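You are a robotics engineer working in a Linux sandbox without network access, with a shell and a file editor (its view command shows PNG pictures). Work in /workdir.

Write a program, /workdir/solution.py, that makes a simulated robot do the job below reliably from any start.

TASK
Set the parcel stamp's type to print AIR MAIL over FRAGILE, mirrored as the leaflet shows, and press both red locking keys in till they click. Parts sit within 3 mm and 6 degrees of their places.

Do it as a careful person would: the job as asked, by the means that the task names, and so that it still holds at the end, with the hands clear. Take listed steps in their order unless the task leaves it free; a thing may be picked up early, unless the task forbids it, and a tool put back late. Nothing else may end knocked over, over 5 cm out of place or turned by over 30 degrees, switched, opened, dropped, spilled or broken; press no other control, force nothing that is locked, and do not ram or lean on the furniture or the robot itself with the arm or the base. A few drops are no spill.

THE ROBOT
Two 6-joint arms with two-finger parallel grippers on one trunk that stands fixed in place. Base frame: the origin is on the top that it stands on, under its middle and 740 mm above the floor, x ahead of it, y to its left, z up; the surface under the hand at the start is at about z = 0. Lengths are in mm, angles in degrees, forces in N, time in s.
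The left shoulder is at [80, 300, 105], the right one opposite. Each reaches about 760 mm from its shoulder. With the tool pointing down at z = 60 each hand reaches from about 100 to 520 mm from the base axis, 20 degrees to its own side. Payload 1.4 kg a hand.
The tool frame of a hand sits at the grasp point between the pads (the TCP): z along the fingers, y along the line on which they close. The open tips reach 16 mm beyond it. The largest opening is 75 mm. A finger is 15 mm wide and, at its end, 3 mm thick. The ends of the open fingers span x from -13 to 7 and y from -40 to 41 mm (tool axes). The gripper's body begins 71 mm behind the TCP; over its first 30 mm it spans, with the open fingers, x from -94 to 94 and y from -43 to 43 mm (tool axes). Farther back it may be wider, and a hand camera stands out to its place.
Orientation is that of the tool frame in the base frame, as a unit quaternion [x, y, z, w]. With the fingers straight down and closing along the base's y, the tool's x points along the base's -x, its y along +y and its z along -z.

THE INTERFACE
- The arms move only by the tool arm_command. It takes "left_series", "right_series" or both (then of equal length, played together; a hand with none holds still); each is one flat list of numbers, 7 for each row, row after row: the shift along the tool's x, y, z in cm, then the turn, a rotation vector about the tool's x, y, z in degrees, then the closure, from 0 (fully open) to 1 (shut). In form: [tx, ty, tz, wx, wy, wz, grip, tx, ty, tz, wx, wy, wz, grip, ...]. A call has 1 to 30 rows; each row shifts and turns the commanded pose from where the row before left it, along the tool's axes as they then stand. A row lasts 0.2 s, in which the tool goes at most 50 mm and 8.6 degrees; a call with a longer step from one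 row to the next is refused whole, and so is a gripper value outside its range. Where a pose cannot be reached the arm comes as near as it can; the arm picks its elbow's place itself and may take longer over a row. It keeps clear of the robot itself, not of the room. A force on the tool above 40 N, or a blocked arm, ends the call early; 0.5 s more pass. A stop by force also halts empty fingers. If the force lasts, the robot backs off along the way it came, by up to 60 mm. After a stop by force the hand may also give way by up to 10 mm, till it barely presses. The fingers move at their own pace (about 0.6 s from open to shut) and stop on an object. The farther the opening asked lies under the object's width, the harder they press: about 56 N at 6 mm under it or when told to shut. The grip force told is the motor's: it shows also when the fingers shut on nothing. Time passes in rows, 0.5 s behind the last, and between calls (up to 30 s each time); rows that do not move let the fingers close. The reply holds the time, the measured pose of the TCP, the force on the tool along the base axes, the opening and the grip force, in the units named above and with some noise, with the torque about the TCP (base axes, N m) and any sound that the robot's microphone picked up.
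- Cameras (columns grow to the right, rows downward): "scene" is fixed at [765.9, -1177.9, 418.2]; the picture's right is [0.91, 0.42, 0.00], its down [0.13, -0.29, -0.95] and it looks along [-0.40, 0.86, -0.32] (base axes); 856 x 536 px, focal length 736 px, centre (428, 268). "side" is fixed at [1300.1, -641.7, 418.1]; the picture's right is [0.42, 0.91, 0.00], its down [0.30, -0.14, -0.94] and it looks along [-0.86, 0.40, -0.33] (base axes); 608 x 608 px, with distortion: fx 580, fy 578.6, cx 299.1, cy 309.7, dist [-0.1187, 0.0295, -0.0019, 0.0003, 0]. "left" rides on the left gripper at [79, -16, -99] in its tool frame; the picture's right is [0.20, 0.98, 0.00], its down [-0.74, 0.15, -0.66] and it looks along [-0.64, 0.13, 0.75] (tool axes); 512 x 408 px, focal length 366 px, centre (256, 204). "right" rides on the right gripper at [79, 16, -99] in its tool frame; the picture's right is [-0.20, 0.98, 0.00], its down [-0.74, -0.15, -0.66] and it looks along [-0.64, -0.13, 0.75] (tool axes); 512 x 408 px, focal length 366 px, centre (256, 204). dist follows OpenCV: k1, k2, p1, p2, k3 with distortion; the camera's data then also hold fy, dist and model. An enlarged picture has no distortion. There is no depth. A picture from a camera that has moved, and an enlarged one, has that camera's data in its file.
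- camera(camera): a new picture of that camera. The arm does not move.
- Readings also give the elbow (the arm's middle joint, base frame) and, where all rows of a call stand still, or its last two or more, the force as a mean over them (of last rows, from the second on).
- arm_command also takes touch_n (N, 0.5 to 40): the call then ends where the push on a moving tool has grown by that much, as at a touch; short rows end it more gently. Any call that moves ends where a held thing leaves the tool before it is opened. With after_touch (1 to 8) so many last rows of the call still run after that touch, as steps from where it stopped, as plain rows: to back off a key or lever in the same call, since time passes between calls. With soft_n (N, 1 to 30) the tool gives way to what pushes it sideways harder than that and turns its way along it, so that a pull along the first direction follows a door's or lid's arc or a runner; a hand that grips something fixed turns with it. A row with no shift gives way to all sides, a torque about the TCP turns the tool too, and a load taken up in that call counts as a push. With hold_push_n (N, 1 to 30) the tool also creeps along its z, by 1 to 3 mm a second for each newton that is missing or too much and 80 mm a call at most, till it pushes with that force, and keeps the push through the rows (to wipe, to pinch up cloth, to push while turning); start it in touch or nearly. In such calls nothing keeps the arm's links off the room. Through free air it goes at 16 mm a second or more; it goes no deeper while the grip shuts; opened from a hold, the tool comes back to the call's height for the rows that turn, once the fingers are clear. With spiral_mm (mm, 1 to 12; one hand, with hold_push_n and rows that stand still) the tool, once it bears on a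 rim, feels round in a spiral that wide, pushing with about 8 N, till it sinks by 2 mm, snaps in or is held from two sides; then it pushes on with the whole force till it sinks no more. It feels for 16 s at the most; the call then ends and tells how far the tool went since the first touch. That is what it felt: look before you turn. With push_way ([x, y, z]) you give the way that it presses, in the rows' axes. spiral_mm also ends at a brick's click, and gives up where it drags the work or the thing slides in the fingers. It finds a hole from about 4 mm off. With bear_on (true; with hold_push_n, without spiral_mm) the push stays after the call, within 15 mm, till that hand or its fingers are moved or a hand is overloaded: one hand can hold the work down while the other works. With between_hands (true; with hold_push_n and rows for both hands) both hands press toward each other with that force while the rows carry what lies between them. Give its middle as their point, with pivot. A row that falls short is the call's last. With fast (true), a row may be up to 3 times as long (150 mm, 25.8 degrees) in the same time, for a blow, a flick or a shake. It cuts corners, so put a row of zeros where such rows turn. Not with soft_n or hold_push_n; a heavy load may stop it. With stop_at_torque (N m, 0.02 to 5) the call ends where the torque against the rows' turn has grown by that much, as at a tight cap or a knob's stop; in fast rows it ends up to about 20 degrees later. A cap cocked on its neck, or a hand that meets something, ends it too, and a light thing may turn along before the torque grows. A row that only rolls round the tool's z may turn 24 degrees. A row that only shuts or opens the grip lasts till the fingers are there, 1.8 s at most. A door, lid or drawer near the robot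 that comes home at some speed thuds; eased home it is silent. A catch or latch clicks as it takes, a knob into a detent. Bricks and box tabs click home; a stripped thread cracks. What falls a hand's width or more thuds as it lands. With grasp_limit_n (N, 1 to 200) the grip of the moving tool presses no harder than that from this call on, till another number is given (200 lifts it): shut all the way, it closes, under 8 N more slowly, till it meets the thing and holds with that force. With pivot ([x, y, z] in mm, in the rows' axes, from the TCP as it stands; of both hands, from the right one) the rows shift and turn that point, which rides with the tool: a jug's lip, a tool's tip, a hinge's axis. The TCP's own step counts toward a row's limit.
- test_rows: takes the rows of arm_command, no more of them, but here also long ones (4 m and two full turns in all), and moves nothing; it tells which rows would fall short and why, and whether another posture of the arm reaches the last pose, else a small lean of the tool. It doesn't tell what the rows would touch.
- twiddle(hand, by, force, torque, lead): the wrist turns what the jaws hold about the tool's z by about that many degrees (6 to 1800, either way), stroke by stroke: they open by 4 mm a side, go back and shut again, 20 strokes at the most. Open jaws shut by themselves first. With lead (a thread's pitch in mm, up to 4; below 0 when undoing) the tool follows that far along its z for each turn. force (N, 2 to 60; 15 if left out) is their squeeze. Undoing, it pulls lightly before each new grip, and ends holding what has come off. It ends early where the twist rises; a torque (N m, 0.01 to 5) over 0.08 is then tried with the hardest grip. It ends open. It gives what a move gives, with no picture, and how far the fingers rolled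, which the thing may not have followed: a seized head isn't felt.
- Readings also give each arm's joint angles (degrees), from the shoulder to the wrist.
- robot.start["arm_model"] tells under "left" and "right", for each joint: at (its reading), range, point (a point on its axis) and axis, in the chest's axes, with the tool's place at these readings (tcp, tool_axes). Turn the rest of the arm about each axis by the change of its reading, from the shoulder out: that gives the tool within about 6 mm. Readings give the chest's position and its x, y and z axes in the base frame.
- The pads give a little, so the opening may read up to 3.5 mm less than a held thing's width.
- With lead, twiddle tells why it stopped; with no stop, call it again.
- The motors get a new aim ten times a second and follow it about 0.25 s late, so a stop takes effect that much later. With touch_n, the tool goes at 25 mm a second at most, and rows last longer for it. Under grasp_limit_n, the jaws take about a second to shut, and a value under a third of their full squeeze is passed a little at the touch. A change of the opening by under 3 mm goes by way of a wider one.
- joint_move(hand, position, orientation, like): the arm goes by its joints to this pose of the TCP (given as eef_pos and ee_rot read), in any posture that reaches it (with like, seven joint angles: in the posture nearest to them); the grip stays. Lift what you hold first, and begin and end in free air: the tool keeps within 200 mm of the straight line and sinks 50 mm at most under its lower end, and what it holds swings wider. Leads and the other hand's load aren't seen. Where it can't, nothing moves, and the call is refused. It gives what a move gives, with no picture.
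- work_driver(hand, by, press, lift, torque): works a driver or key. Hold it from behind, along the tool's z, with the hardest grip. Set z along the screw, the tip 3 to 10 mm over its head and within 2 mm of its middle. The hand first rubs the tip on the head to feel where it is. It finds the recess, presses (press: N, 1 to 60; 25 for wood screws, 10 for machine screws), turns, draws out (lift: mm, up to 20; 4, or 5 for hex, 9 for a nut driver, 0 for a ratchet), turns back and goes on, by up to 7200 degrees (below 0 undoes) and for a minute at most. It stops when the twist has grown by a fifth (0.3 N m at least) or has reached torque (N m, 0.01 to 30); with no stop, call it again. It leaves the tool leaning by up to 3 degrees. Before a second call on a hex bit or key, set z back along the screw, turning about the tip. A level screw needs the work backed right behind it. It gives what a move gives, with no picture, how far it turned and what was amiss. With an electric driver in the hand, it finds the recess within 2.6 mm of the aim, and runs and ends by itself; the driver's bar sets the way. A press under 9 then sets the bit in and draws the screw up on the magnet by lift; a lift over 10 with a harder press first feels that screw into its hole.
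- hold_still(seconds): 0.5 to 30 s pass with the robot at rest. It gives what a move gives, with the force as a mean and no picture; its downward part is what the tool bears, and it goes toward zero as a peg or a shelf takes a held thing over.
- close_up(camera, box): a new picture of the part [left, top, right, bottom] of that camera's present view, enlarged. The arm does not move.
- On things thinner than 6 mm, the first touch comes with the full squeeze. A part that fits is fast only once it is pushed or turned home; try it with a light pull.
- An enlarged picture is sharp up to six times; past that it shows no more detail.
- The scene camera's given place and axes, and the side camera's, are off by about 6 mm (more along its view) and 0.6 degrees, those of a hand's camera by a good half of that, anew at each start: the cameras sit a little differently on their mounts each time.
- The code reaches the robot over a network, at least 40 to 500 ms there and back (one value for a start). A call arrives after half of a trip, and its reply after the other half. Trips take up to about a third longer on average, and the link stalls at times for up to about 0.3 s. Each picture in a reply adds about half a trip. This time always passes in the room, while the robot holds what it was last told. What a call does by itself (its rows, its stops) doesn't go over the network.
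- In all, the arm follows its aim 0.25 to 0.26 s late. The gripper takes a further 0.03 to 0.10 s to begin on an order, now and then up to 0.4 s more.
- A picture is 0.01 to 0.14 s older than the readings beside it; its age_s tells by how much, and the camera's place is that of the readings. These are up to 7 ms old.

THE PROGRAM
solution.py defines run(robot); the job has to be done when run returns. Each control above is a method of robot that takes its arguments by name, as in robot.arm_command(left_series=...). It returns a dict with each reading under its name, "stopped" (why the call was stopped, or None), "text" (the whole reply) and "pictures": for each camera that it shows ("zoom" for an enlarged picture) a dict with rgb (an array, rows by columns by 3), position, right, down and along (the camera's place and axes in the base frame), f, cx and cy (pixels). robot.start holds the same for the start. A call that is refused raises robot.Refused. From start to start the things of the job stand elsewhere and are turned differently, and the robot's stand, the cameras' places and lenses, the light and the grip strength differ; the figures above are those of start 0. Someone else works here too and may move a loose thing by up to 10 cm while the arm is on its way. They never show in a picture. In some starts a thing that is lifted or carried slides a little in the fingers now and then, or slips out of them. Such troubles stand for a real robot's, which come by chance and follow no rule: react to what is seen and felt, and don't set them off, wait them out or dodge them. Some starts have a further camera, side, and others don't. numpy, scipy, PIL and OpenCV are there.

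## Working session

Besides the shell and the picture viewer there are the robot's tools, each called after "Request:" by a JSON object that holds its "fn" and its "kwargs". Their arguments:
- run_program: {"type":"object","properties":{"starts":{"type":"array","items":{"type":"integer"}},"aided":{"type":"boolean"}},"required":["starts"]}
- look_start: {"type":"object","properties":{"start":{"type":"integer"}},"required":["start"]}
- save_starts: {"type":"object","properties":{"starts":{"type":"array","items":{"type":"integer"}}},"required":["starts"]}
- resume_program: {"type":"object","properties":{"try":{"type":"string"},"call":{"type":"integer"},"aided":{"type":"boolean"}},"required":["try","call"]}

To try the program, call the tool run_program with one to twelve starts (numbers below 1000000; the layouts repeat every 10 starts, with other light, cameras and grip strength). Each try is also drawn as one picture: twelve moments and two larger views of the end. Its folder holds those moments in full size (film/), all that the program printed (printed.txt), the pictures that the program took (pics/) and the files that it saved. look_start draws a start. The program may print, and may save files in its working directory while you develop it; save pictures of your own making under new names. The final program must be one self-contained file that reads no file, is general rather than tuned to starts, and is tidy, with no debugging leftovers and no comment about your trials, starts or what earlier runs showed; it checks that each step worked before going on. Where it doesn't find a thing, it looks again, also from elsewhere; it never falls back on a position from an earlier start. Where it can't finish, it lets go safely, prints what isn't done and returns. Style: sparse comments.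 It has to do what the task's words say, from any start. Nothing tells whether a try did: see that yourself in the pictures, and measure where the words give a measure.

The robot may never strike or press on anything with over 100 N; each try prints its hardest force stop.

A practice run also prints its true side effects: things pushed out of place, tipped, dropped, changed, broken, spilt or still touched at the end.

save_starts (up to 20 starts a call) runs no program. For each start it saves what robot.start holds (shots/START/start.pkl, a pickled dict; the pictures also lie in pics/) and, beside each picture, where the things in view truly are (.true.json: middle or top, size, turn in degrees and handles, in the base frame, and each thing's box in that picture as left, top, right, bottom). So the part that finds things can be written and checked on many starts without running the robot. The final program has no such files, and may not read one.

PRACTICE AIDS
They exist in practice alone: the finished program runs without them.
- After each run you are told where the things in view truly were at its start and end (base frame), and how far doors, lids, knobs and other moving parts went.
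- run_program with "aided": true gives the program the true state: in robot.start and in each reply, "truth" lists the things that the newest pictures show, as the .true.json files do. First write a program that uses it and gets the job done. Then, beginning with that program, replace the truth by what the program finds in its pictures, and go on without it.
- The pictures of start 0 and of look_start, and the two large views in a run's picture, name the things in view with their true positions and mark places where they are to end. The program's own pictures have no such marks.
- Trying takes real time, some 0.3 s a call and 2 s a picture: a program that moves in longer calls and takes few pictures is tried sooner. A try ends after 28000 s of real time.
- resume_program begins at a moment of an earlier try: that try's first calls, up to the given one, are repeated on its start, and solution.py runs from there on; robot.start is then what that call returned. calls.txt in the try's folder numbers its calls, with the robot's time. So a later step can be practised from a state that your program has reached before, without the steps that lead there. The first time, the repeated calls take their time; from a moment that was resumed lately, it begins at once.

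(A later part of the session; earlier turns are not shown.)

```bash
cd /workdir; cat src/p92_set.py src/p93_run.py
```

```text
# ---------------------------------------------------------------- setting the type

TEXT = ([*"AIR", BLANK, *"MAIL", KEY], [*"FRAGILE", KEY])  # each row from the end at the stamp's +x
GIVE = .1  # mm that the arm bends, unread, for each newton
HARDEST_PRESS, HARDEST_PUSH = 22, 13
MOST_LEAD = 13  # how far the aim may run ahead of the soft arm


def slot_of(row, index):
    """A part's place in the stamp's frame, with the type pushed to one end and the key to the other."""
    middle, half = CHANNELS[row]
    if TEXT[row][index] == KEY:
        return shift(KEY_SIZE[0] / 2 - half, middle, KEY_SIZE[2] / 2 - CHANNEL_DEPTH)
    return shift(half - TYPE_SIZE[0] * (index + .5), middle, TYPE_SIZE[2] / 2 - CHANNEL_DEPTH)


def play_of(row):
    return 2 * CHANNELS[row][1] - sum(size_of(kind)[0] for kind in TEXT[row])


class Setter:
    """Sets a held part in its channel. Places are in the stamp's frame, as the last close look showed it."""

    def __init__(self, hand):
        self.hand, self.scene, self.arm = hand, hand.scene, hand.arm
        self.stamp = self.scene.stamp
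        self.tight = [False] * len(TEXT)

    def held_at(self):
        return inv(self.stamp) @ self.arm.T @ self.scene.held.T

    def tool_for(self, T):
        return self.stamp @ T @ inv(self.scene.held.T)

    def move(self, x=0., z=0., mm=3):
        return self.arm.line(shift(*self.stamp[:3, :3] @ (x, 0, z)) @ self.arm.goal, mm)

    def fit_stamp(self, view):
        scene, bare = self.scene, copy.copy(view)
        if scene.held:
            bare.hide(scene.held.at(view.hand @ scene.held.T).corners(), 6)
        return fit_rails(bare, scene.stamp, sum(scene.rows, []))

    def measure(self, slot):
        """A close look at the stamp around a slot; None if the rails do not show where they should."""
        scene = self.scene
        view = self.arm.zoom(apply(scene.stamp, (slot[0, 3], slot[1, 3] / 3, 0)) + 12 * level(self.arm.T[:3, 0]), 115)
        fit = self.fit_stamp(view)
        if fit.quality() < .4:
            return None
        self.stamp, seen = fit.T, inv(scene.stamp) @ fit.T
        scene.stamp = scene.stamp @ pose(rz(heading(seen[:, 0])), (0, seen[1, 3], 0))  # the rails tell little else
        return view

    def stands(self, view, part):
        """Whether a picture shows a part upright in its place, with the right letter the right way round."""
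        if view is None:
            return False
        colour, lettered = part_colours(view, self.scene.white)[part.kind == KEY], part.kind in STROKES
        others = [other.at(self.stamp @ other.T).box() for row in self.scene.rows for other in row if other is not part]
        view.screen = Boxes(others + [(self.stamp, (-90, y - 9, -9), (90, y + 9, -.5)) for y in (-40, 0, 40)])
        fits = [fit_cuboid(view, colour, self.stamp @ shift(x) @ part.T, part.size, lettered, (4, .6, .5, .3, .5, .6),
                           self.stamp[:3, :3]) for x in (0, -3, 3, -6)]
        for fit in sorted(fits, key=Fit.quality, reverse=True)[:3]:
            if fit.quality() > .45 and apply(inv(self.stamp), fit.T[:3, 3])[2] < part.place[2] + 3:
                if lettered:
                    letter, T = read_letter(view, fit.T) or (None, fit.T)
                    if letter == part.kind and gap(T, fit.T)[1] < 90:
                        return True
                else:
                    top = apply(fit.T, face_corners(part.size * (.6, .7, 1), 2, 1))
                    if sample(colour * view.free, view.project(np.vstack([top, top.mean(0)]))).mean() > .6:
                        return True
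        return False

    def check_grip(self, slot):
        """Makes sure that the fingers, as they hold the part now, will stay off the rails and the neighbours."""
        T, balls = self.tool_for(slot), hand_balls(17)
        rails = Boxes([(self.stamp @ shift(z=-2), *box) for box in STAMP_BOXES] + self.scene.leaflet)
        types = Boxes([part.at(self.stamp @ part.T).box() for row in self.scene.rows for part in row] + self.scene.leaflet)
        if self.arm.slack(T) < 0 or min(rails.clearance(ik(T), balls), types.clearance(ik(T), balls) + .8) < 0:
            raise Setback("the part has shifted in the fingers")

    def hover(self, T, slot):
        """Brings the part over a place, and measures both the grip and the stamp there."""
        hand, scene = self.hand, self.scene
        self.stamp = scene.stamp
        self.check_grip(slot)
        scene.travel(self.tool_for(shift(z=CHANNEL_DEPTH + 28) @ T))
        scene.stamp_in_doubt = True
        for height in (19, 28, 38):
            hand.feel_hold()
            self.arm.line(self.tool_for(shift(z=CHANNEL_DEPTH + height) @ T), 8)
            if hand.check_hold() and self.measure(slot):
                self.check_grip(slot)
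                return
        raise Setback("the part or the stamp is not as it was")

    def sink(self, depth):
        """Goes down through what should be free air."""
        end, steps = self.arm.T[2, 3] - depth, math.ceil(depth / 8)
        for left in range(steps)[::-1]:
            if self.move(z=-depth / steps, mm=4) or self.arm.T[2, 3] > end + left * depth / steps + 4:
                raise Setback("something is in the way")

    def steer(self, T, tries, mm=40):
        """Nudges the part toward a pose in all but the way of the channel."""
        self.hand.feel_hold()
        self.arm.settle(self.tool_for(shift(self.held_at()[0, 3] - T[0, 3]) @ T), .6, tries, mm=mm)
        self.hand.feel_hold()

    def slide(self, x):
        """Eases the part along over the channel, to a place or up against what stands before that."""
        for least, most in ((.7, 20), (1.5, 3)):
            missing = x - self.held_at()[0, 3]
            if abs(missing) > least and self.move(x=np.clip(missing, -most, most)):
                raise Setback("the part is stuck")
            self.hand.feel_hold()

    def push(self, distance):
        """Pushes along the channel by so much, or till the hand stalls; then takes the strain off."""
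        arm, sign = self.arm, np.sign(distance)
        way, start = sign * self.stamp[:3, 0], arm.T

        def lead():
            return way @ (arm.goal - arm.T)[:3, 3]

        for most in (20, 5, 5, 5, 5):
            missing = abs(distance) - way @ (arm.T - start)[:3, 3]
            if missing < .7 or lead() > MOST_LEAD or -way @ arm.force > HARDEST_PUSH:
                break
            if self.move(x=sign * min(missing + 1, most)):
                break
        if lead() > 5:
            self.move(x=sign * (4 - lead()))

    def press(self, T):
        """Lowers the part onto a place from just above the rails; gives the height at which it bears."""
        above = shift(z=CHANNEL_DEPTH + 4) @ T
        if self.held_at()[2, 3] < above[2, 3] - 2:
            self.move(z=self.tool_for(above)[2, 3] - self.arm.goal[2, 3], mm=6)
        self.steer(above, 2)
        self.slide(T[0, 3])
        self.steer(above, 3)
        self.steer(shift(z=-3) @ T, 1, mm=3)
        return self.held_at()[2, 3] + GIVE * max(0, self.arm.force[2])

    def seat(self, T, offsets):
        """Tries a place and others close by till the part goes down between the rails, then eases off."""
        arm, highest = self.arm, -math.inf
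        self.sink(self.held_at()[2, 3] - T[2, 3] - CHANNEL_DEPTH - 4)
        for offset in offsets:
            height = self.press(shift(*offset) @ T) - T[2, 3]
            highest = max(highest, height)
            if height < 4 or height < min(6, highest - 5):
                self.move(z=max(0, arm.T[2, 3] - arm.goal[2, 3] - 1))
                return
        raise Setback("the part does not go into the channel")

    def set_block(self, row, slot):
        """The block comes down well away from its neighbour, and slides up to it in the channel."""
        self.hover(shift(-13) @ slot, slot)
        self.seat(shift(-8.5) @ slot, [(0, y) for y in (0, -1.8, 1.8, -3.5, 3.5)])
        self.push(max(1, slot[0, 3] + 2.5 - self.held_at()[0, 3]))
        self.release(row, slot)

    def set_key(self, row, slot):
        """The key comes in from the side, and goes down along the last block."""
        self.tight[row] = False
        self.hover(shift(-9) @ slot, slot)
        self.seat(shift(play_of(row)) @ slot, [(0, 0), (2, 1.8), (2, -1.8), (3.5, 0), (-2, 0)])
        self.push(min(-1, slot[0, 3] - 2 - self.held_at()[0, 3]))
        self.release(row, slot)

    def release(self, row, slot):
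        """Lets go, and counts the part as set if it is seen to stand in its place."""
        scene, part = self.scene, self.scene.held
        self.arm.jaws(RELEASE_OPENING)
        scene.held, part.T = None, slot
        scene.rows[row].append(part)
        for rise in (30, 15, 20):
            self.move(z=rise, mm=12)
            if self.stands(self.measure(slot), part):
                scene.stamp_in_doubt = False
                return
            self.arm.set_jaws(55)
        scene.rows[row].pop()
        raise Setback("the part does not stand in the channel")

    def come_over(self, ways, slot, opening, height):
        """Takes the empty hand to some height above the handiest of these poses; gives that pose."""
        scene, boxes, here = self.scene, self.scene.obstacles(), ik(self.arm.goal)

        def merit(T):
            ease = self.hand.ease([scene.stamp @ shift(z=z) @ T for z in (8, 30)], boxes, opening)
            return ease and 3 + ease - abs(ik(scene.stamp @ T) - here).max() / 100

        T = max(ways, key=merit)
        scene.travel(scene.stamp @ shift(z=30) @ T, opening)
        self.arm.line(scene.stamp @ shift(z=height + 5) @ T, 8)
        if not self.measure(slot):
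            self.stamp = scene.stamp
        self.arm.settle(self.stamp @ shift(z=height) @ T)
        return T

    def draw(self, block, distance, offset=0):
        """Takes a set block by its sides and pushes it along the channel; False if the fingers do not find it."""
        arm, ways = self.arm, itertools.product((-1, 1), (10, 20))
        ways = [shift(offset) @ Grasp(block, np.array([0, side, 0]), pitch, 0, 3).T for side, pitch in ways]
        self.come_over(ways, block.T, RELEASE_OPENING, 14)
        self.sink(14)
        arm.jaws(0)
        gripped = abs(arm.opening - TYPE_SIZE[1]) < 3
        if gripped:
            self.push(distance)
        arm.jaws(RELEASE_OPENING)
        self.move(z=25, mm=12)
        return gripped

    def tighten(self, row):
        """Closes up a row, to make room for its key."""
        self.scene.stamp_in_doubt = True
        self.tight[row] = self.draw(self.scene.rows[row][-1], 14, -5)
        if not self.tight[row]:
            raise Setback("the last block is not in its place")
        self.scene.stamp_in_doubt = False

    def justify(self, row):
        """Takes the row by a middle block and draws its second half up to the key, which shares out the play."""
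        half = self.scene.rows[row][4:-1]
        if not self.draw(half[0], -play_of(row) - 1):
            return False
        for block in half:
            block.T = shift(-play_of(row)) @ block.T
        return True

    def review(self):
        """Finds the stamp again, how far its open row still stands, and what lies loose on it."""
        scene = self.scene
        row, standing = next((row for row in scene.rows if row and row[-1].kind != KEY), []), set()
        for looks in (1, 2, 3):
            view, self.stamp = scene.view_stamp()
            for part in row:
                if part not in standing and self.stands(self.arm.zoom(apply(self.stamp, part.place), 65), part):
                    standing.add(part)
            if len(standing) == len(row):
                break
        row[:] = itertools.takewhile(standing.__contains__, row)
        scene.observe(view, on_stamp=True)
        scene.stamp_in_doubt = False

    def lock(self, row, along):
        """Presses on the key with the shut fingertips; True if it clicks."""
        arm, key = self.arm, self.scene.rows[row][-1]
        heard, turns = arm.clicks, [rz(turn) @ DOWN @ ry(-pitch) for turn in range(0, 360, 30) for pitch in (20, 30)]
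        self.come_over([pose(R, key.place + (along, 0, KEY_SIZE[2] / 2) - R @ (7, 0, 16)) for R in turns], key.T, 0, 7)
        above = arm.goal
        for _ in range(9):
            if arm.clicks > heard or arm.force[2] > HARDEST_PRESS or self.move(z=-2.5):
                break
        arm.line(shift(z=20) @ above, 8)
        return arm.clicks > heard


# ---------------------------------------------------------------- the job

class Unfinished(Exception):
    """The job cannot go on."""


class Job:
    def __init__(self, robot):
        self.arm = Arm(robot)
        self.scene = Scene(self.arm)
        self.troubles = Setback, robot.Refused, ValueError, cv2.error  # the last two come of fits to useless pictures
        self.hand = self.setter = None
        self.locked = [False] * len(TEXT)
        self.resurveys = 0

    def persist(self, step, tries):
        """Repeats a step till it reports success, and recovers from each setback."""
        troubled = False
        for _ in range(tries):
            try:
                if troubled:
                    self.recover()
                troubled = False
                if step():
                    return True
            except self.troubles:
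                troubled = True
        return False

    def recover(self):
        """Gets the hand clear and empty, and the stamp known again."""
        arm, scene = self.arm, self.scene
        if arm.T[2, 3] < 140:
            arm.line(shift(z=25) @ arm.T, 10)
        if scene.held:
            self.hand.feel_hold()
            self.hand.lay_aside(scene.stamp @ slot_of(0, 4))
        if scene.stamp_in_doubt:
            self.setter.review()

    def survey(self):
        scene = self.scene
        if not self.hand:
            scene.find_leaflet(scene.calibrate())
            self.hand = Hand(scene)
            self.setter = Setter(self.hand)
        while scene.search(3):
            pass
        return True

    def name_blank(self):
        """A block is the blank if it has no letter on any side, or none on top while all letters are found."""
        scene = self.scene
        known = [part.kind for part in scene.parts + scene.set_parts()]
        wanted = [kind for row in TEXT for kind in row if kind in STROKES]
        complete = all(known.count(kind) >= wanted.count(kind) for kind in wanted)
        for part in sorted((part for part in scene.parts if part.kind is None), key=lambda part: -len(part.bare)):
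            unseen = part.unseen_faces()
            if not len(unseen) or complete and unseen[0, 2] < .5 and len(part.bare) > 1:
                part.kind = BLANK
                part.face_toward(UP)
                return True
        return False

    def find(self, kind):
        """The part to pick next: a stray on the stamp, one of a kind, or a block to turn over for its letter."""
        scene = self.scene
        for _ in range(50):
            strays = [part for part in scene.parts if scene.on_stamp(part.place)]
            if strays:
                return min(strays, key=lambda part: 300 * part.setbacks + part.place @ scene.stamp[:3, 0])
            alike = [part for part in scene.parts if part.kind == kind]
            if alike:
                return min(alike, key=lambda part: 300 * part.setbacks + norm(part.place - scene.stamp[:3, 3]))
            unread = [part for part in scene.parts if part.kind is None and kind != KEY]
            unread.sort(key=lambda part: (part.setbacks, norm(part.place - self.arm.T[:3, 3])))
            if any(scene.inspect(part) for part in unread) or kind == BLANK and self.name_blank() or scene.search(.3):
                continue
            for part in unread:
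                if len(part.unseen_faces()) and part.setbacks < 3:
                    part.face_toward(part.unseen_faces()[0])
                    return part
            if self.resurveys == 3:
                raise Unfinished(f"no {kind} is to be found")
            self.resurveys += 1
            scene.unseen[:] = True
            self.setter.review()
        raise Setback("the search goes on too long")

    def step(self, row, count):
        """One pick toward the next place in a row; True once the row holds so many parts."""
        scene = self.scene
        index = len(scene.rows[row])
        kind, slot = TEXT[row][index], slot_of(row, index)
        part, heard = self.find(kind), self.arm.clicks
        if len(scene.rows[row]) < index:
            return False
        if kind == KEY and not self.setter.tight[row] and not scene.on_stamp(part.place):
            self.setter.tighten(row)
        part.setbacks += 1
        part.looks = 0
        if self.hand.fetch(part, scene.stamp @ slot):
            with self.hand.attempt(scene.stamp @ slot @ inv(part.T)):
                (self.setter.set_key if kind == KEY else self.setter.set_block)(row, slot)
            self.locked[row] = kind == KEY and self.arm.clicks > heard
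        part.setbacks -= 1
        return len(scene.rows[row]) == count

    def lock(self, row):
        self.locked[row] = self.locked[row] or any(self.setter.lock(row, along) for along in (-.5, 2, -3))
        return self.locked[row]

    def work(self):
        self.arm.park_left()
        self.arm.line(polar(0, 300, 170, 5))
        if not self.persist(self.survey, 4):
            raise Unfinished("the stamp cannot be found")
        for row, text in enumerate(TEXT):
            for count, kind in enumerate(text, 1):
                if not self.persist(lambda: self.step(row, count), 30):
                    raise Unfinished(f"the {kind} of row {row + 1} cannot be set")
            if not self.persist(lambda: self.setter.justify(row), 3):
                print(f"Row {row + 1} is not evened out.")
            self.persist(lambda: self.lock(row), 3)

    def withdraw(self):
        """Puts down what the hand holds, and takes it away from the stamp."""
        self.scene.stamp_in_doubt = False
        if self.scene.held:
            self.recover()
        boxes = self.scene.obstacles()
        rests = [polar(azimuth, 320, 190, 22) for azimuth in (-35, -10, 15, -60)]
        rests += [shift(z=rise) @ self.arm.goal for rise in (70, 50, 30)]
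        return any(self.scene.roomy(T, boxes) and self.scene.reaches(T) for T in rests)

    def report(self):
        for row, text in enumerate(TEXT):
            missing = text[len(self.scene.rows[row]):]
            if missing:
                print(f"Row {row + 1} still lacks: {', '.join(missing)}.")
            elif not self.locked[row]:
                print(f"The key of row {row + 1} has not clicked.")


def run(robot):
    job = Job(robot)
    try:
        job.work()
    except Unfinished as reason:
        print(f"Not done: {reason}.")
    if not job.persist(job.withdraw, 4):
        print("The hand is not withdrawn.")
    job.report()
```

```bash
cd /workdir; sed -n 1,95p runs/039_start41/printed.txt | cut -c1-220; cat dev/watch.py dev/dbg.py; ls runs/039_start41/pics | head -80 | tr '\n' ' '
```

```text
[0 c156 0s] TEXT taken
[2 c161 1s] stands A True [-0.2 -0.3 -0.2] q 0.91
[3 c162 1s] stands I True [-0.4 -0.2 -0.2] q 0.72
[4 c163 1s] stands R True [-0.6 -0.1 -0. ] q 0.68
[5 c164 1s] stands blank True [-0.2 -0.6 -0.4] q 0.75
[6 c165 1s] stands M True [-0.9 -0.4 -0.3] q 0.68
[7 c166 1s] stands A False [ 3.7 -0.5 -0.4] q 0.32
[8 c167 1s] stands I True [-0.8 -0.5 -0.4] q 0.83
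[9 c168 1s] stands L True [-1.7 -0.5 -0.5] q 0.71
[11 c172 2s] stands A False [-5.5 -0.7 -0.4] q 0.42
[13 c176 3s] stands A True [-0.7 -0.5 -0.4] q 0.64
[13 c176 3s] review [ 399.7 -247.6   76. ] [8, 0] []
[13 c176 3s] find key key@[357, -392, 10] z+ yaw46
[14 c180 3s] measure True 0.58 [-1.1 -1.4 -0.9] -44.73 side-1
[14 c188 3s] TEXT right hand out of reach, approached as far as the arm can: row 2 (row 2: joint 6 at its end (1 is at the shoulder); short by 4.0 mm and 1.0 degrees)
[14 c188 3s] push 14 went [ 5.47 -0.09  0.81] calls 2 F [-6. -4.  0.]
[14 c190 3s] tighten None
[14 c191 3s] plan key rank0 final=True b0.15 p24>24 o36 e2.0 look9
[15 c195 4s] reread True key@[357, -388, 6] y- yaw46 -4.3
[16 c197 4s] plan key rank0 final=False b0.94 p42>-33 o30 e2.0 look9
[17 c200 4s] reread True key@[357, -391, 8] y- yaw45 -2.2
[18 c202 4s] plan key rank0 final=False b0.94 p42>-33 o30 e2.0 look9
[19 c205 4s] reread True key@[349, -390, 9] x- yaw129 1.7
[19 c206 4s] !! SETBACK the part does not lie as it seemed
[19 c207 4s] recover None
[19 c207 4s] find key key@[429, -443, 10] z+ yaw61
[19 c208 4s] plan key rank0 final=True b0.15 p24>24 o36 e2.0 look9
[20 c211 4s] reread True key@[429, -445, 7] z+ yaw59 -3.3
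[21 c213 5s] plan key rank0 final=True b0.15 p24>24 o36 e2.0 look9
[22 c216 5s] reread True key@[430, -444, 7] z+ yaw59 -3.1
[23 c222 5s] check_hold 1.57 18.9 [ 1.  -0.2 18.6] [ 0.  0. 89.]
[24 c226 5s] check_hold 1.36 18.9 [ 1.2 -0.2 18.6] [ 0.  0. 88.]
[25 c227 6s] measure True 0.81 [ 1. -0.  0.] -44.79 side+1
[25 c233 6s] slide -62.4 [-62.2  18.   13.9] F [-2. -3. -1.]
[25 c237 6s] press [-62.4  20. ] h 8.57 [-62.7  18.9] F 18.5
[25 c241 6s] slide -60.4 [-61.   20.   13.3] F [-2. -4. -2.]
[25 c245 6s] press [-60.4  21.8] h 8.47 [-61.2  19.9] F 18.7
[25 c249 6s] slide -60.4 [-61.   20.   13.9] F [-2. -2. -1.]
[25 c253 6s] press [-60.4  18.2] h 8.36 [-60.6  19.1] F 17.6
[25 c257 6s] slide -58.9 [-59.9  19.6  13.5] F [-2. -0.  1.]
[25 c258 6s] press [-58.9  20. ] h 8.52 [-60.5  19.1] F 20.0
[25 c263 6s] slide -64.4 [-63.3  20.4  13.8] F [2. 4. 1.]
[25 c264 6s] press [-64.4  20. ] h 8.29 [-62.8  19.5] F 15.9
[25 c264 6s] !! SETBACK the part does not go into the channel
[26 c268 6s] check_hold 1.59 18.9 [ 1.1 -0.1 18.4] [ 0. -0. 88.]
[26 c271 6s] put_down key@[431, -442, 10] z+ yaw58
[28 c275 7s] stands A True [ 0.1 -0.6 -0.3] q 0.89
[29 c276 7s] stands I True [ 0.5 -0.5 -0.3] q 0.63
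[30 c277 7s] stands R True [ 1.3 -0.3 -0.1] q 0.58
[31 c278 7s] stands blank True [ 1.2 -0.8 -0.4] q 0.69
[32 c279 8s] stands M True [ 1.5 -0.5 -0.3] q 0.56
[33 c280 8s] stands A True [ 1.7 -0.5 -0.3] q 0.69
[34 c281 8s] stands I True [-0.8 -0.2 -0.1] q 0.77
[35 c282 8s] stands L False [-5.9 -0.  -0. ] q 0.09
[37 c286 9s] stands L False [-3.  -0.4 -0.3] q 0.25
[39 c290 9s] stands L False [-2.7 -0.  -0. ] q 0.17
[39 c290 9s] review [ 399.7 -247.6   76. ] [7, 0] []
[39 c290 9s] recover None
[39 c290 9s] find L L@[738, -262, 11] z+ yaw-13
[39 c291 10s] plan L rank1 final=False b0.00 p52>37 o36 e1.8 look9
[40 c295 10s] reread True L@[736, -266, 12] z+ yaw-13 1.4
[41 c297 10s] plan L rank1 final=False b0.00 p52>37 o36 e1.8 look9
[42 c301 11s] reread True L@[736, -267, 12] z+ yaw-13 1.9
[43 c306 11s] check_hold 1.88 18.8 [ 3.4  0.  23.1] [-1.  0. 88.]
[44 c309 11s] check_hold 1.88 18.8 [ 3.7  0.  22.5] [-17.   0.  73.]
[44 c312 11s] put_down L@[311, -320, 10] z+ yaw-13
[44 c312 11s] find L L@[311, -320, 10] z+ yaw-13
[44 c313 11s] plan L rank0 final=True b0.15 p24>24 o36 e2.0 look9
[45 c316 11s] reread True L@[303, -318, 10] z+ yaw-14 -1.0
[46 c318 11s] plan L rank0 final=True b0.15 p24>24 o36 e2.0 look9
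[47 c321 12s] reread True L@[303, -318, 10] z+ yaw-14 -0.6
[48 c325 12s] check_hold 1.78 18.9 [ 1.6  0.2 17.5] [ 1.  0. 89.]
[49 c329 12s] check_hold 1.52 18.9 [ 2.1  0.3 17.1] [-1.  0. 88.]
[50 c330 12s] measure True 0.84 [ 0.5 -0.1 -0.2] -45.05 side+1
[50 c336 12s] slide -55.9 [-56.8  18.6  14.6] F [-1. -2. -0.]
[50 c339 12s] press [-55.9  20. ] h 3.22 [-56.8  20.1] F 9.3
[50 c343 12s] push 11.97 went [11.36 -1.1  -0.19] calls 3 F [-5. -4.  0.]
[51 c346 13s] measure True 0.8 [ 0.6 -0.4  0.3] -45.13 side+1
[51 c346 13s] stands L True [-2.5  0.   0. ] q 0.7
[51 c346 13s] find key key@[349, -390, 9] x- yaw129
[52 c350 13s] measure True 0.79 [ 0.7 -0.4 -0. ] -45.16 side+1
[52 c360 13s] push 14 went [ 5.3  -0.68  0.15] calls 4 F [-1.  3.  7.]
[52 c362 13s] tighten None
[52 c363 14s] plan key rank1 final=False b0.00 p-5>-5 o36 e2.0 look9
[53 c366 14s] reread True key@[353, -391, 4] z+ yaw44 -6.4
[54 c368 14s] plan key rank0 final=True b0.15 p24>24 o36 e2.0 look9
[55 c371 14s] reread True key@[351, -392, 11] y- yaw46 1.3
[57 c374 16s] plan key rank0 final=False b0.91 p48>-25 o30 e2.0 look9
[58 c377 16s] reread True key@[357, -391, 9] y- yaw46 -0.7
[60 c380 16s] plan key rank0 final=False b0.94 p42>-33 o30 e2.0 look9
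[61 c383 16s] reread True key@[350, -391, 8] x- yaw128 1.0
[61 c384 16s] !! SETBACK the part does not lie as it seemed
[61 c385 16s] recover None
[61 c385 16s] find key key@[431, -442, 10] z+ yaw58
[61 c386 16s] plan key rank0 final=True b-0.06 p6>6 o36 e1.7 look9
watch(Scene,'reread',lambda s,r,p,**k:(r,pdesc(p),round(p.bottom,1)))
watch(Scene,'lose',lambda s,r,p,*a:(pdesc(p),))
watch(Scene,'inspect',lambda s,r,p:r and (pdesc(p),sorted(p.bare)))
watch(Setter,'review',lambda s,r:(s.scene.stamp[:3,3].round(1),[len(r) for r in s.scene.rows],[pdesc(p) for p in s.scene.parts if s.scene.on_stamp(p.place)]))
watch(Setter,'tighten')
_push=Setter.push
def _pu(s,d):
    T=s.arm.T; c=Dbg.calls; _push(s,d); note('push',d,'went',(s.arm.T-T)[:3,3]@s.stamp[:3,:3],'calls',Dbg.calls-c,'F',(s.arm.force@s.stamp[:3,:3]).round())
Setter.push=_pu
def _pl(s,r,p,*a):
    g=r[0]
    return (p.kind,f'rank{r[1]} final={g.final} b{g.bonus:.2f} p{g.pitch}>{g.release} o{g.opening:.0f} e{g.ease:.1f} look{g.look}'+(f' LOOSE skew{g.skew:.0f} {ik(g.T).round()} {(g.rest-g.T)[:2,3].round()}' if g.loose else f' SHOVE {wrap(heading(g.sweep)-heading(p.place-BASE)):.0f} L{g.length} turn{wrap(heading(g.closing)-90-heading(p.place-BASE)):.0f} {ik(g.T).round()}' if isinstance(g,Shove) else ''))
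watch(Hand,'plan',_pl)
watch(Hand,'shove',lambda s,r,g,p:(pdesc(p),'r',round(norm((p.place-BASE)[:2]))))
Dbg.q=[0]
def _wrap(name,pick):
    f=globals()[name]
    def g(*a,**k):
        r=f(*a,**k); Dbg.q.append(pick(r)); return r
    globals()[name]=g
_wrap('fit_held',lambda r:r[1]); _wrap('fit_rails',lambda r:r.quality())
_fc=fit_cuboid
def fit_cuboid(*a,**k):
    r=_fc(*a,**k); Dbg.fits=getattr(Dbg,'fits',[])[-3:]+[r]; return r
watch(Hand,'check_hold',lambda s,q,*a:(Dbg.q[-1],s.arm.opening,s.scene.held.place.round(1),np.degrees(np.arcsin((s.arm.T@s.scene.held.T)[2,:3].clip(-1,1))).round()))
watch(Setter,'press',lambda s,h,T:(T[:2,3].round(1),'h',h,s.held_at()[:2,3].round(1),'F',s.arm.force[2]))
watch(Setter,'measure',lambda s,v,*a:(bool(v),Dbg.q[-1],apply(inv(Dbg.S0),s.stamp[:3,3]).round(1),heading(s.stamp[:,0]),'side%+.0f'%-(level(s.arm.T[:3,0])@s.stamp[:3,0])))
watch(Setter,'slide',lambda s,r,x:(x,s.held_at()[:3,3].round(1),'F',(s.arm.force@s.stamp[:3,:3]).round()))
def _sf(s,r,v,p):
    f=max(Dbg.fits,key=Fit.quality); return (p.kind,str(r),(apply(inv(s.stamp),f.T[:3,3])-p.place).round(1),'q',f.quality())
watch(Setter,'stands',_sf)
watch(Setter,'justify',lambda s,r,*a:(str(r),))
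watch(Setter,'sink',lambda s,r,d:None)
watch(Scene,'travel',lambda s,r,*a,**k:None)
watch(Hand,'put_down',lambda s,r,T:(pdesc(s.scene.parts[-1]),))
watch(Setter,'lock',lambda s,r,*a:(str(r),a))
watch(Job,'find',lambda s,r,k:(k,pdesc(r)))
watch(Job,'recover')
def _sv(s,r):
    Dbg.S0=s.scene.stamp; checkpoint(s); return [pdesc(p) for p in s.scene.parts]
watch(Job,'survey',_sv)
_step=Job.step
def _st(s,*a):
    try: return _step(s,*a)
    except s.troubles as e:
        note('!! SETBACK',e)
        if not isinstance(e,Setback): import traceback; print('BUG',traceback.format_exc()[-700:])
        raise
Job.step=_st
_note=Arm.note
def _nt(s,r):
    _note(s,r)
    if r.get('stopped'): note('STOP',r['stopped'][:110])
    for l in r.get('text','').splitlines():
        if not l.startswith(('left','right_','right joints','stop','chest','clock')) and l.strip() and 'pic' not in l and (l!=getattr(Dbg,'last',0) or 'heard' in l): note('TEXT',l[:150]); Dbg.last=l
Arm.note=_nt
_allows=Arm.allows
def _al(s,*a):
    r=_allows(s,*a)
    if not r: note('refused',Dbg.text[:260].replace('\n',' '))
    return r
Arm.allows=_al
_run=run
def run(robot):
    _init=Job.__init__
    def init(s,r): _init(s,r); Dbg.job=s
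    Job.__init__=init
    try: _run(Spy(robot))
    finally: dump(Dbg.job.scene); note('END',[len(r) for r in Dbg.job.scene.rows],Dbg.job.locked)


import pickle,time
class Dbg:
    LOG=[]; tag=None; t0=0; truth={}
def note(*a):
    print(f'[{len(Dbg.LOG)} c{Dbg.calls} {time.process_time()-Dbg.t0:.0f}s]',*[np.round(x,2) if isinstance(x,(np.ndarray,float,np.floating)) else x for x in a])
class Spy:
    def __init__(s,robot): s.r=robot; s.start=robot.start; s.Refused=robot.Refused; Dbg.calls=0; Dbg.t0=time.process_time()
    def __getattr__(s,k):
        f=getattr(s.r,k)
        def g(**kw):
            Dbg.calls+=1; r=f(**kw)
            Dbg.text=r.get('text','')
            if r.get('truth'): Dbg.truth=r['truth']
            return r
        return g
_look=Arm.look
def _lk(s,box=None):
    v=_look(s,box); Dbg.LOG.append(dict(T=v.T,told=v.told,open=v.opening,tag=Dbg.tag,hand=v.hand,call=Dbg.calls)); return v
Arm.look=_lk
def pdesc(p):
    up=abs(p.T[2,:3]).argmax()
    return f"{p.kind}@{p.place.round().astype(int).tolist()} {'xyz'[up]}{'+' if p.T[2,up]>0 else '-'} yaw{heading(p.T[:,0 if up else 1]):.0f}"
def dump(sc,name='log.pkl'):
    arm=sc.arm
    pickle.dump(dict(log=Dbg.LOG,white=sc.white,stamp=sc.stamp,leaflet=sc.leaflet,x=arm.calibration.x,mount=arm.calibration.mount,trays=sc.trays,green=sc.green,unseen=sc.unseen,parts=[(p.kind,p.T,p.bare) for p in sc.parts]),open(name,'wb'))
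import io,base64,zlib
class _P(pickle.Pickler):
    def persistent_id(s,o):
        if isinstance(o,Spy): return 'robot'
        if isinstance(o,type) and o.__name__=='Refused': return 'Refused'
        if isinstance(o,type) and globals().get(o.__name__) is o and o.__module__==Spy.__module__: return o.__name__
        if isinstance(o,np.ndarray) and o.ndim==3 and o.shape[:2]==(408,512): return 'none'
def checkpoint(obj):
    f=io.BytesIO(); _P(f,4).dump((obj,Dbg.calls)); open(f'ck_{Dbg.calls:04d}.z','wb').write(zlib.compress(f.getvalue()))
def restore(robot):
    class U(pickle.Unpickler):
        def persistent_load(s,n): return robot if n=='robot' else robot.Refused if n=='Refused' else None if n=='none' else globals()[n]
    obj,Dbg.calls=U(io.BytesIO(zlib.decompress(base64.b64decode(STATE)))).load(); return obj
STATE=None
def watch(cls,name,fmt=None):
    f=getattr(cls,name)
    def g(s,*a,**k):
        try: r=f(s,*a,**k)
        except Setback as e: note('!',name,e); raise
        x=fmt(s,r,*a,**k) if fmt else [r]
        if x: note(name,*x)
        return r
    setattr(cls,name,g)
1002_zoom.json 1002_zoom.png 1019_zoom.json 1019_zoom.png 684_right.json 684_right.png 688_right.json 688_right.png 689_zoom.json 689_zoom.png 690_zoom.json 690_zoom.png 691_zoom.json 691_zoom.png 692_zoom.json 692_zoom.png 693_zoom.json 693_zoom.png 694_zoom.json 694_zoom.png 695_zoom.json 695_zoom.png 696_zoom.json 696_zoom.png 699_right.json 699_right.png 700_zoom.json 700_zoom.png 703_right.json 703_right.png 704_zoom.json 704_zoom.png 708_zoom.json 708_zoom.png 724_zoom.json 724_zoom.png 725_right.json 725_right.png 729_zoom.json 729_zoom.png 730_right.json 730_right.png 734_zoom.json 734_zoom.png 740_zoom.json 740_zoom.png 741_right.json 741_right.png 745_zoom.json 745_zoom.png 751_zoom.json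 751_zoom.png 755_zoom.json 755_zoom.png 756_zoom.json 756_zoom.png 798_zoom.json 798_zoom.png 805_right.json 805_right.png 806_zoom.json 806_zoom.png 807_zoom.json 807_zoom.png 808_zoom.json 808_zoom.png 809_zoom.json 809_zoom.png 810_zoom.json 810_zoom.png 811_zoom.json 811_zoom.png 812_zoom.json 812_zoom.png 813_zoom.json 813_zoom.png 816_right.json 816_right.png 817_zoom.json 817_zoom.png 
```

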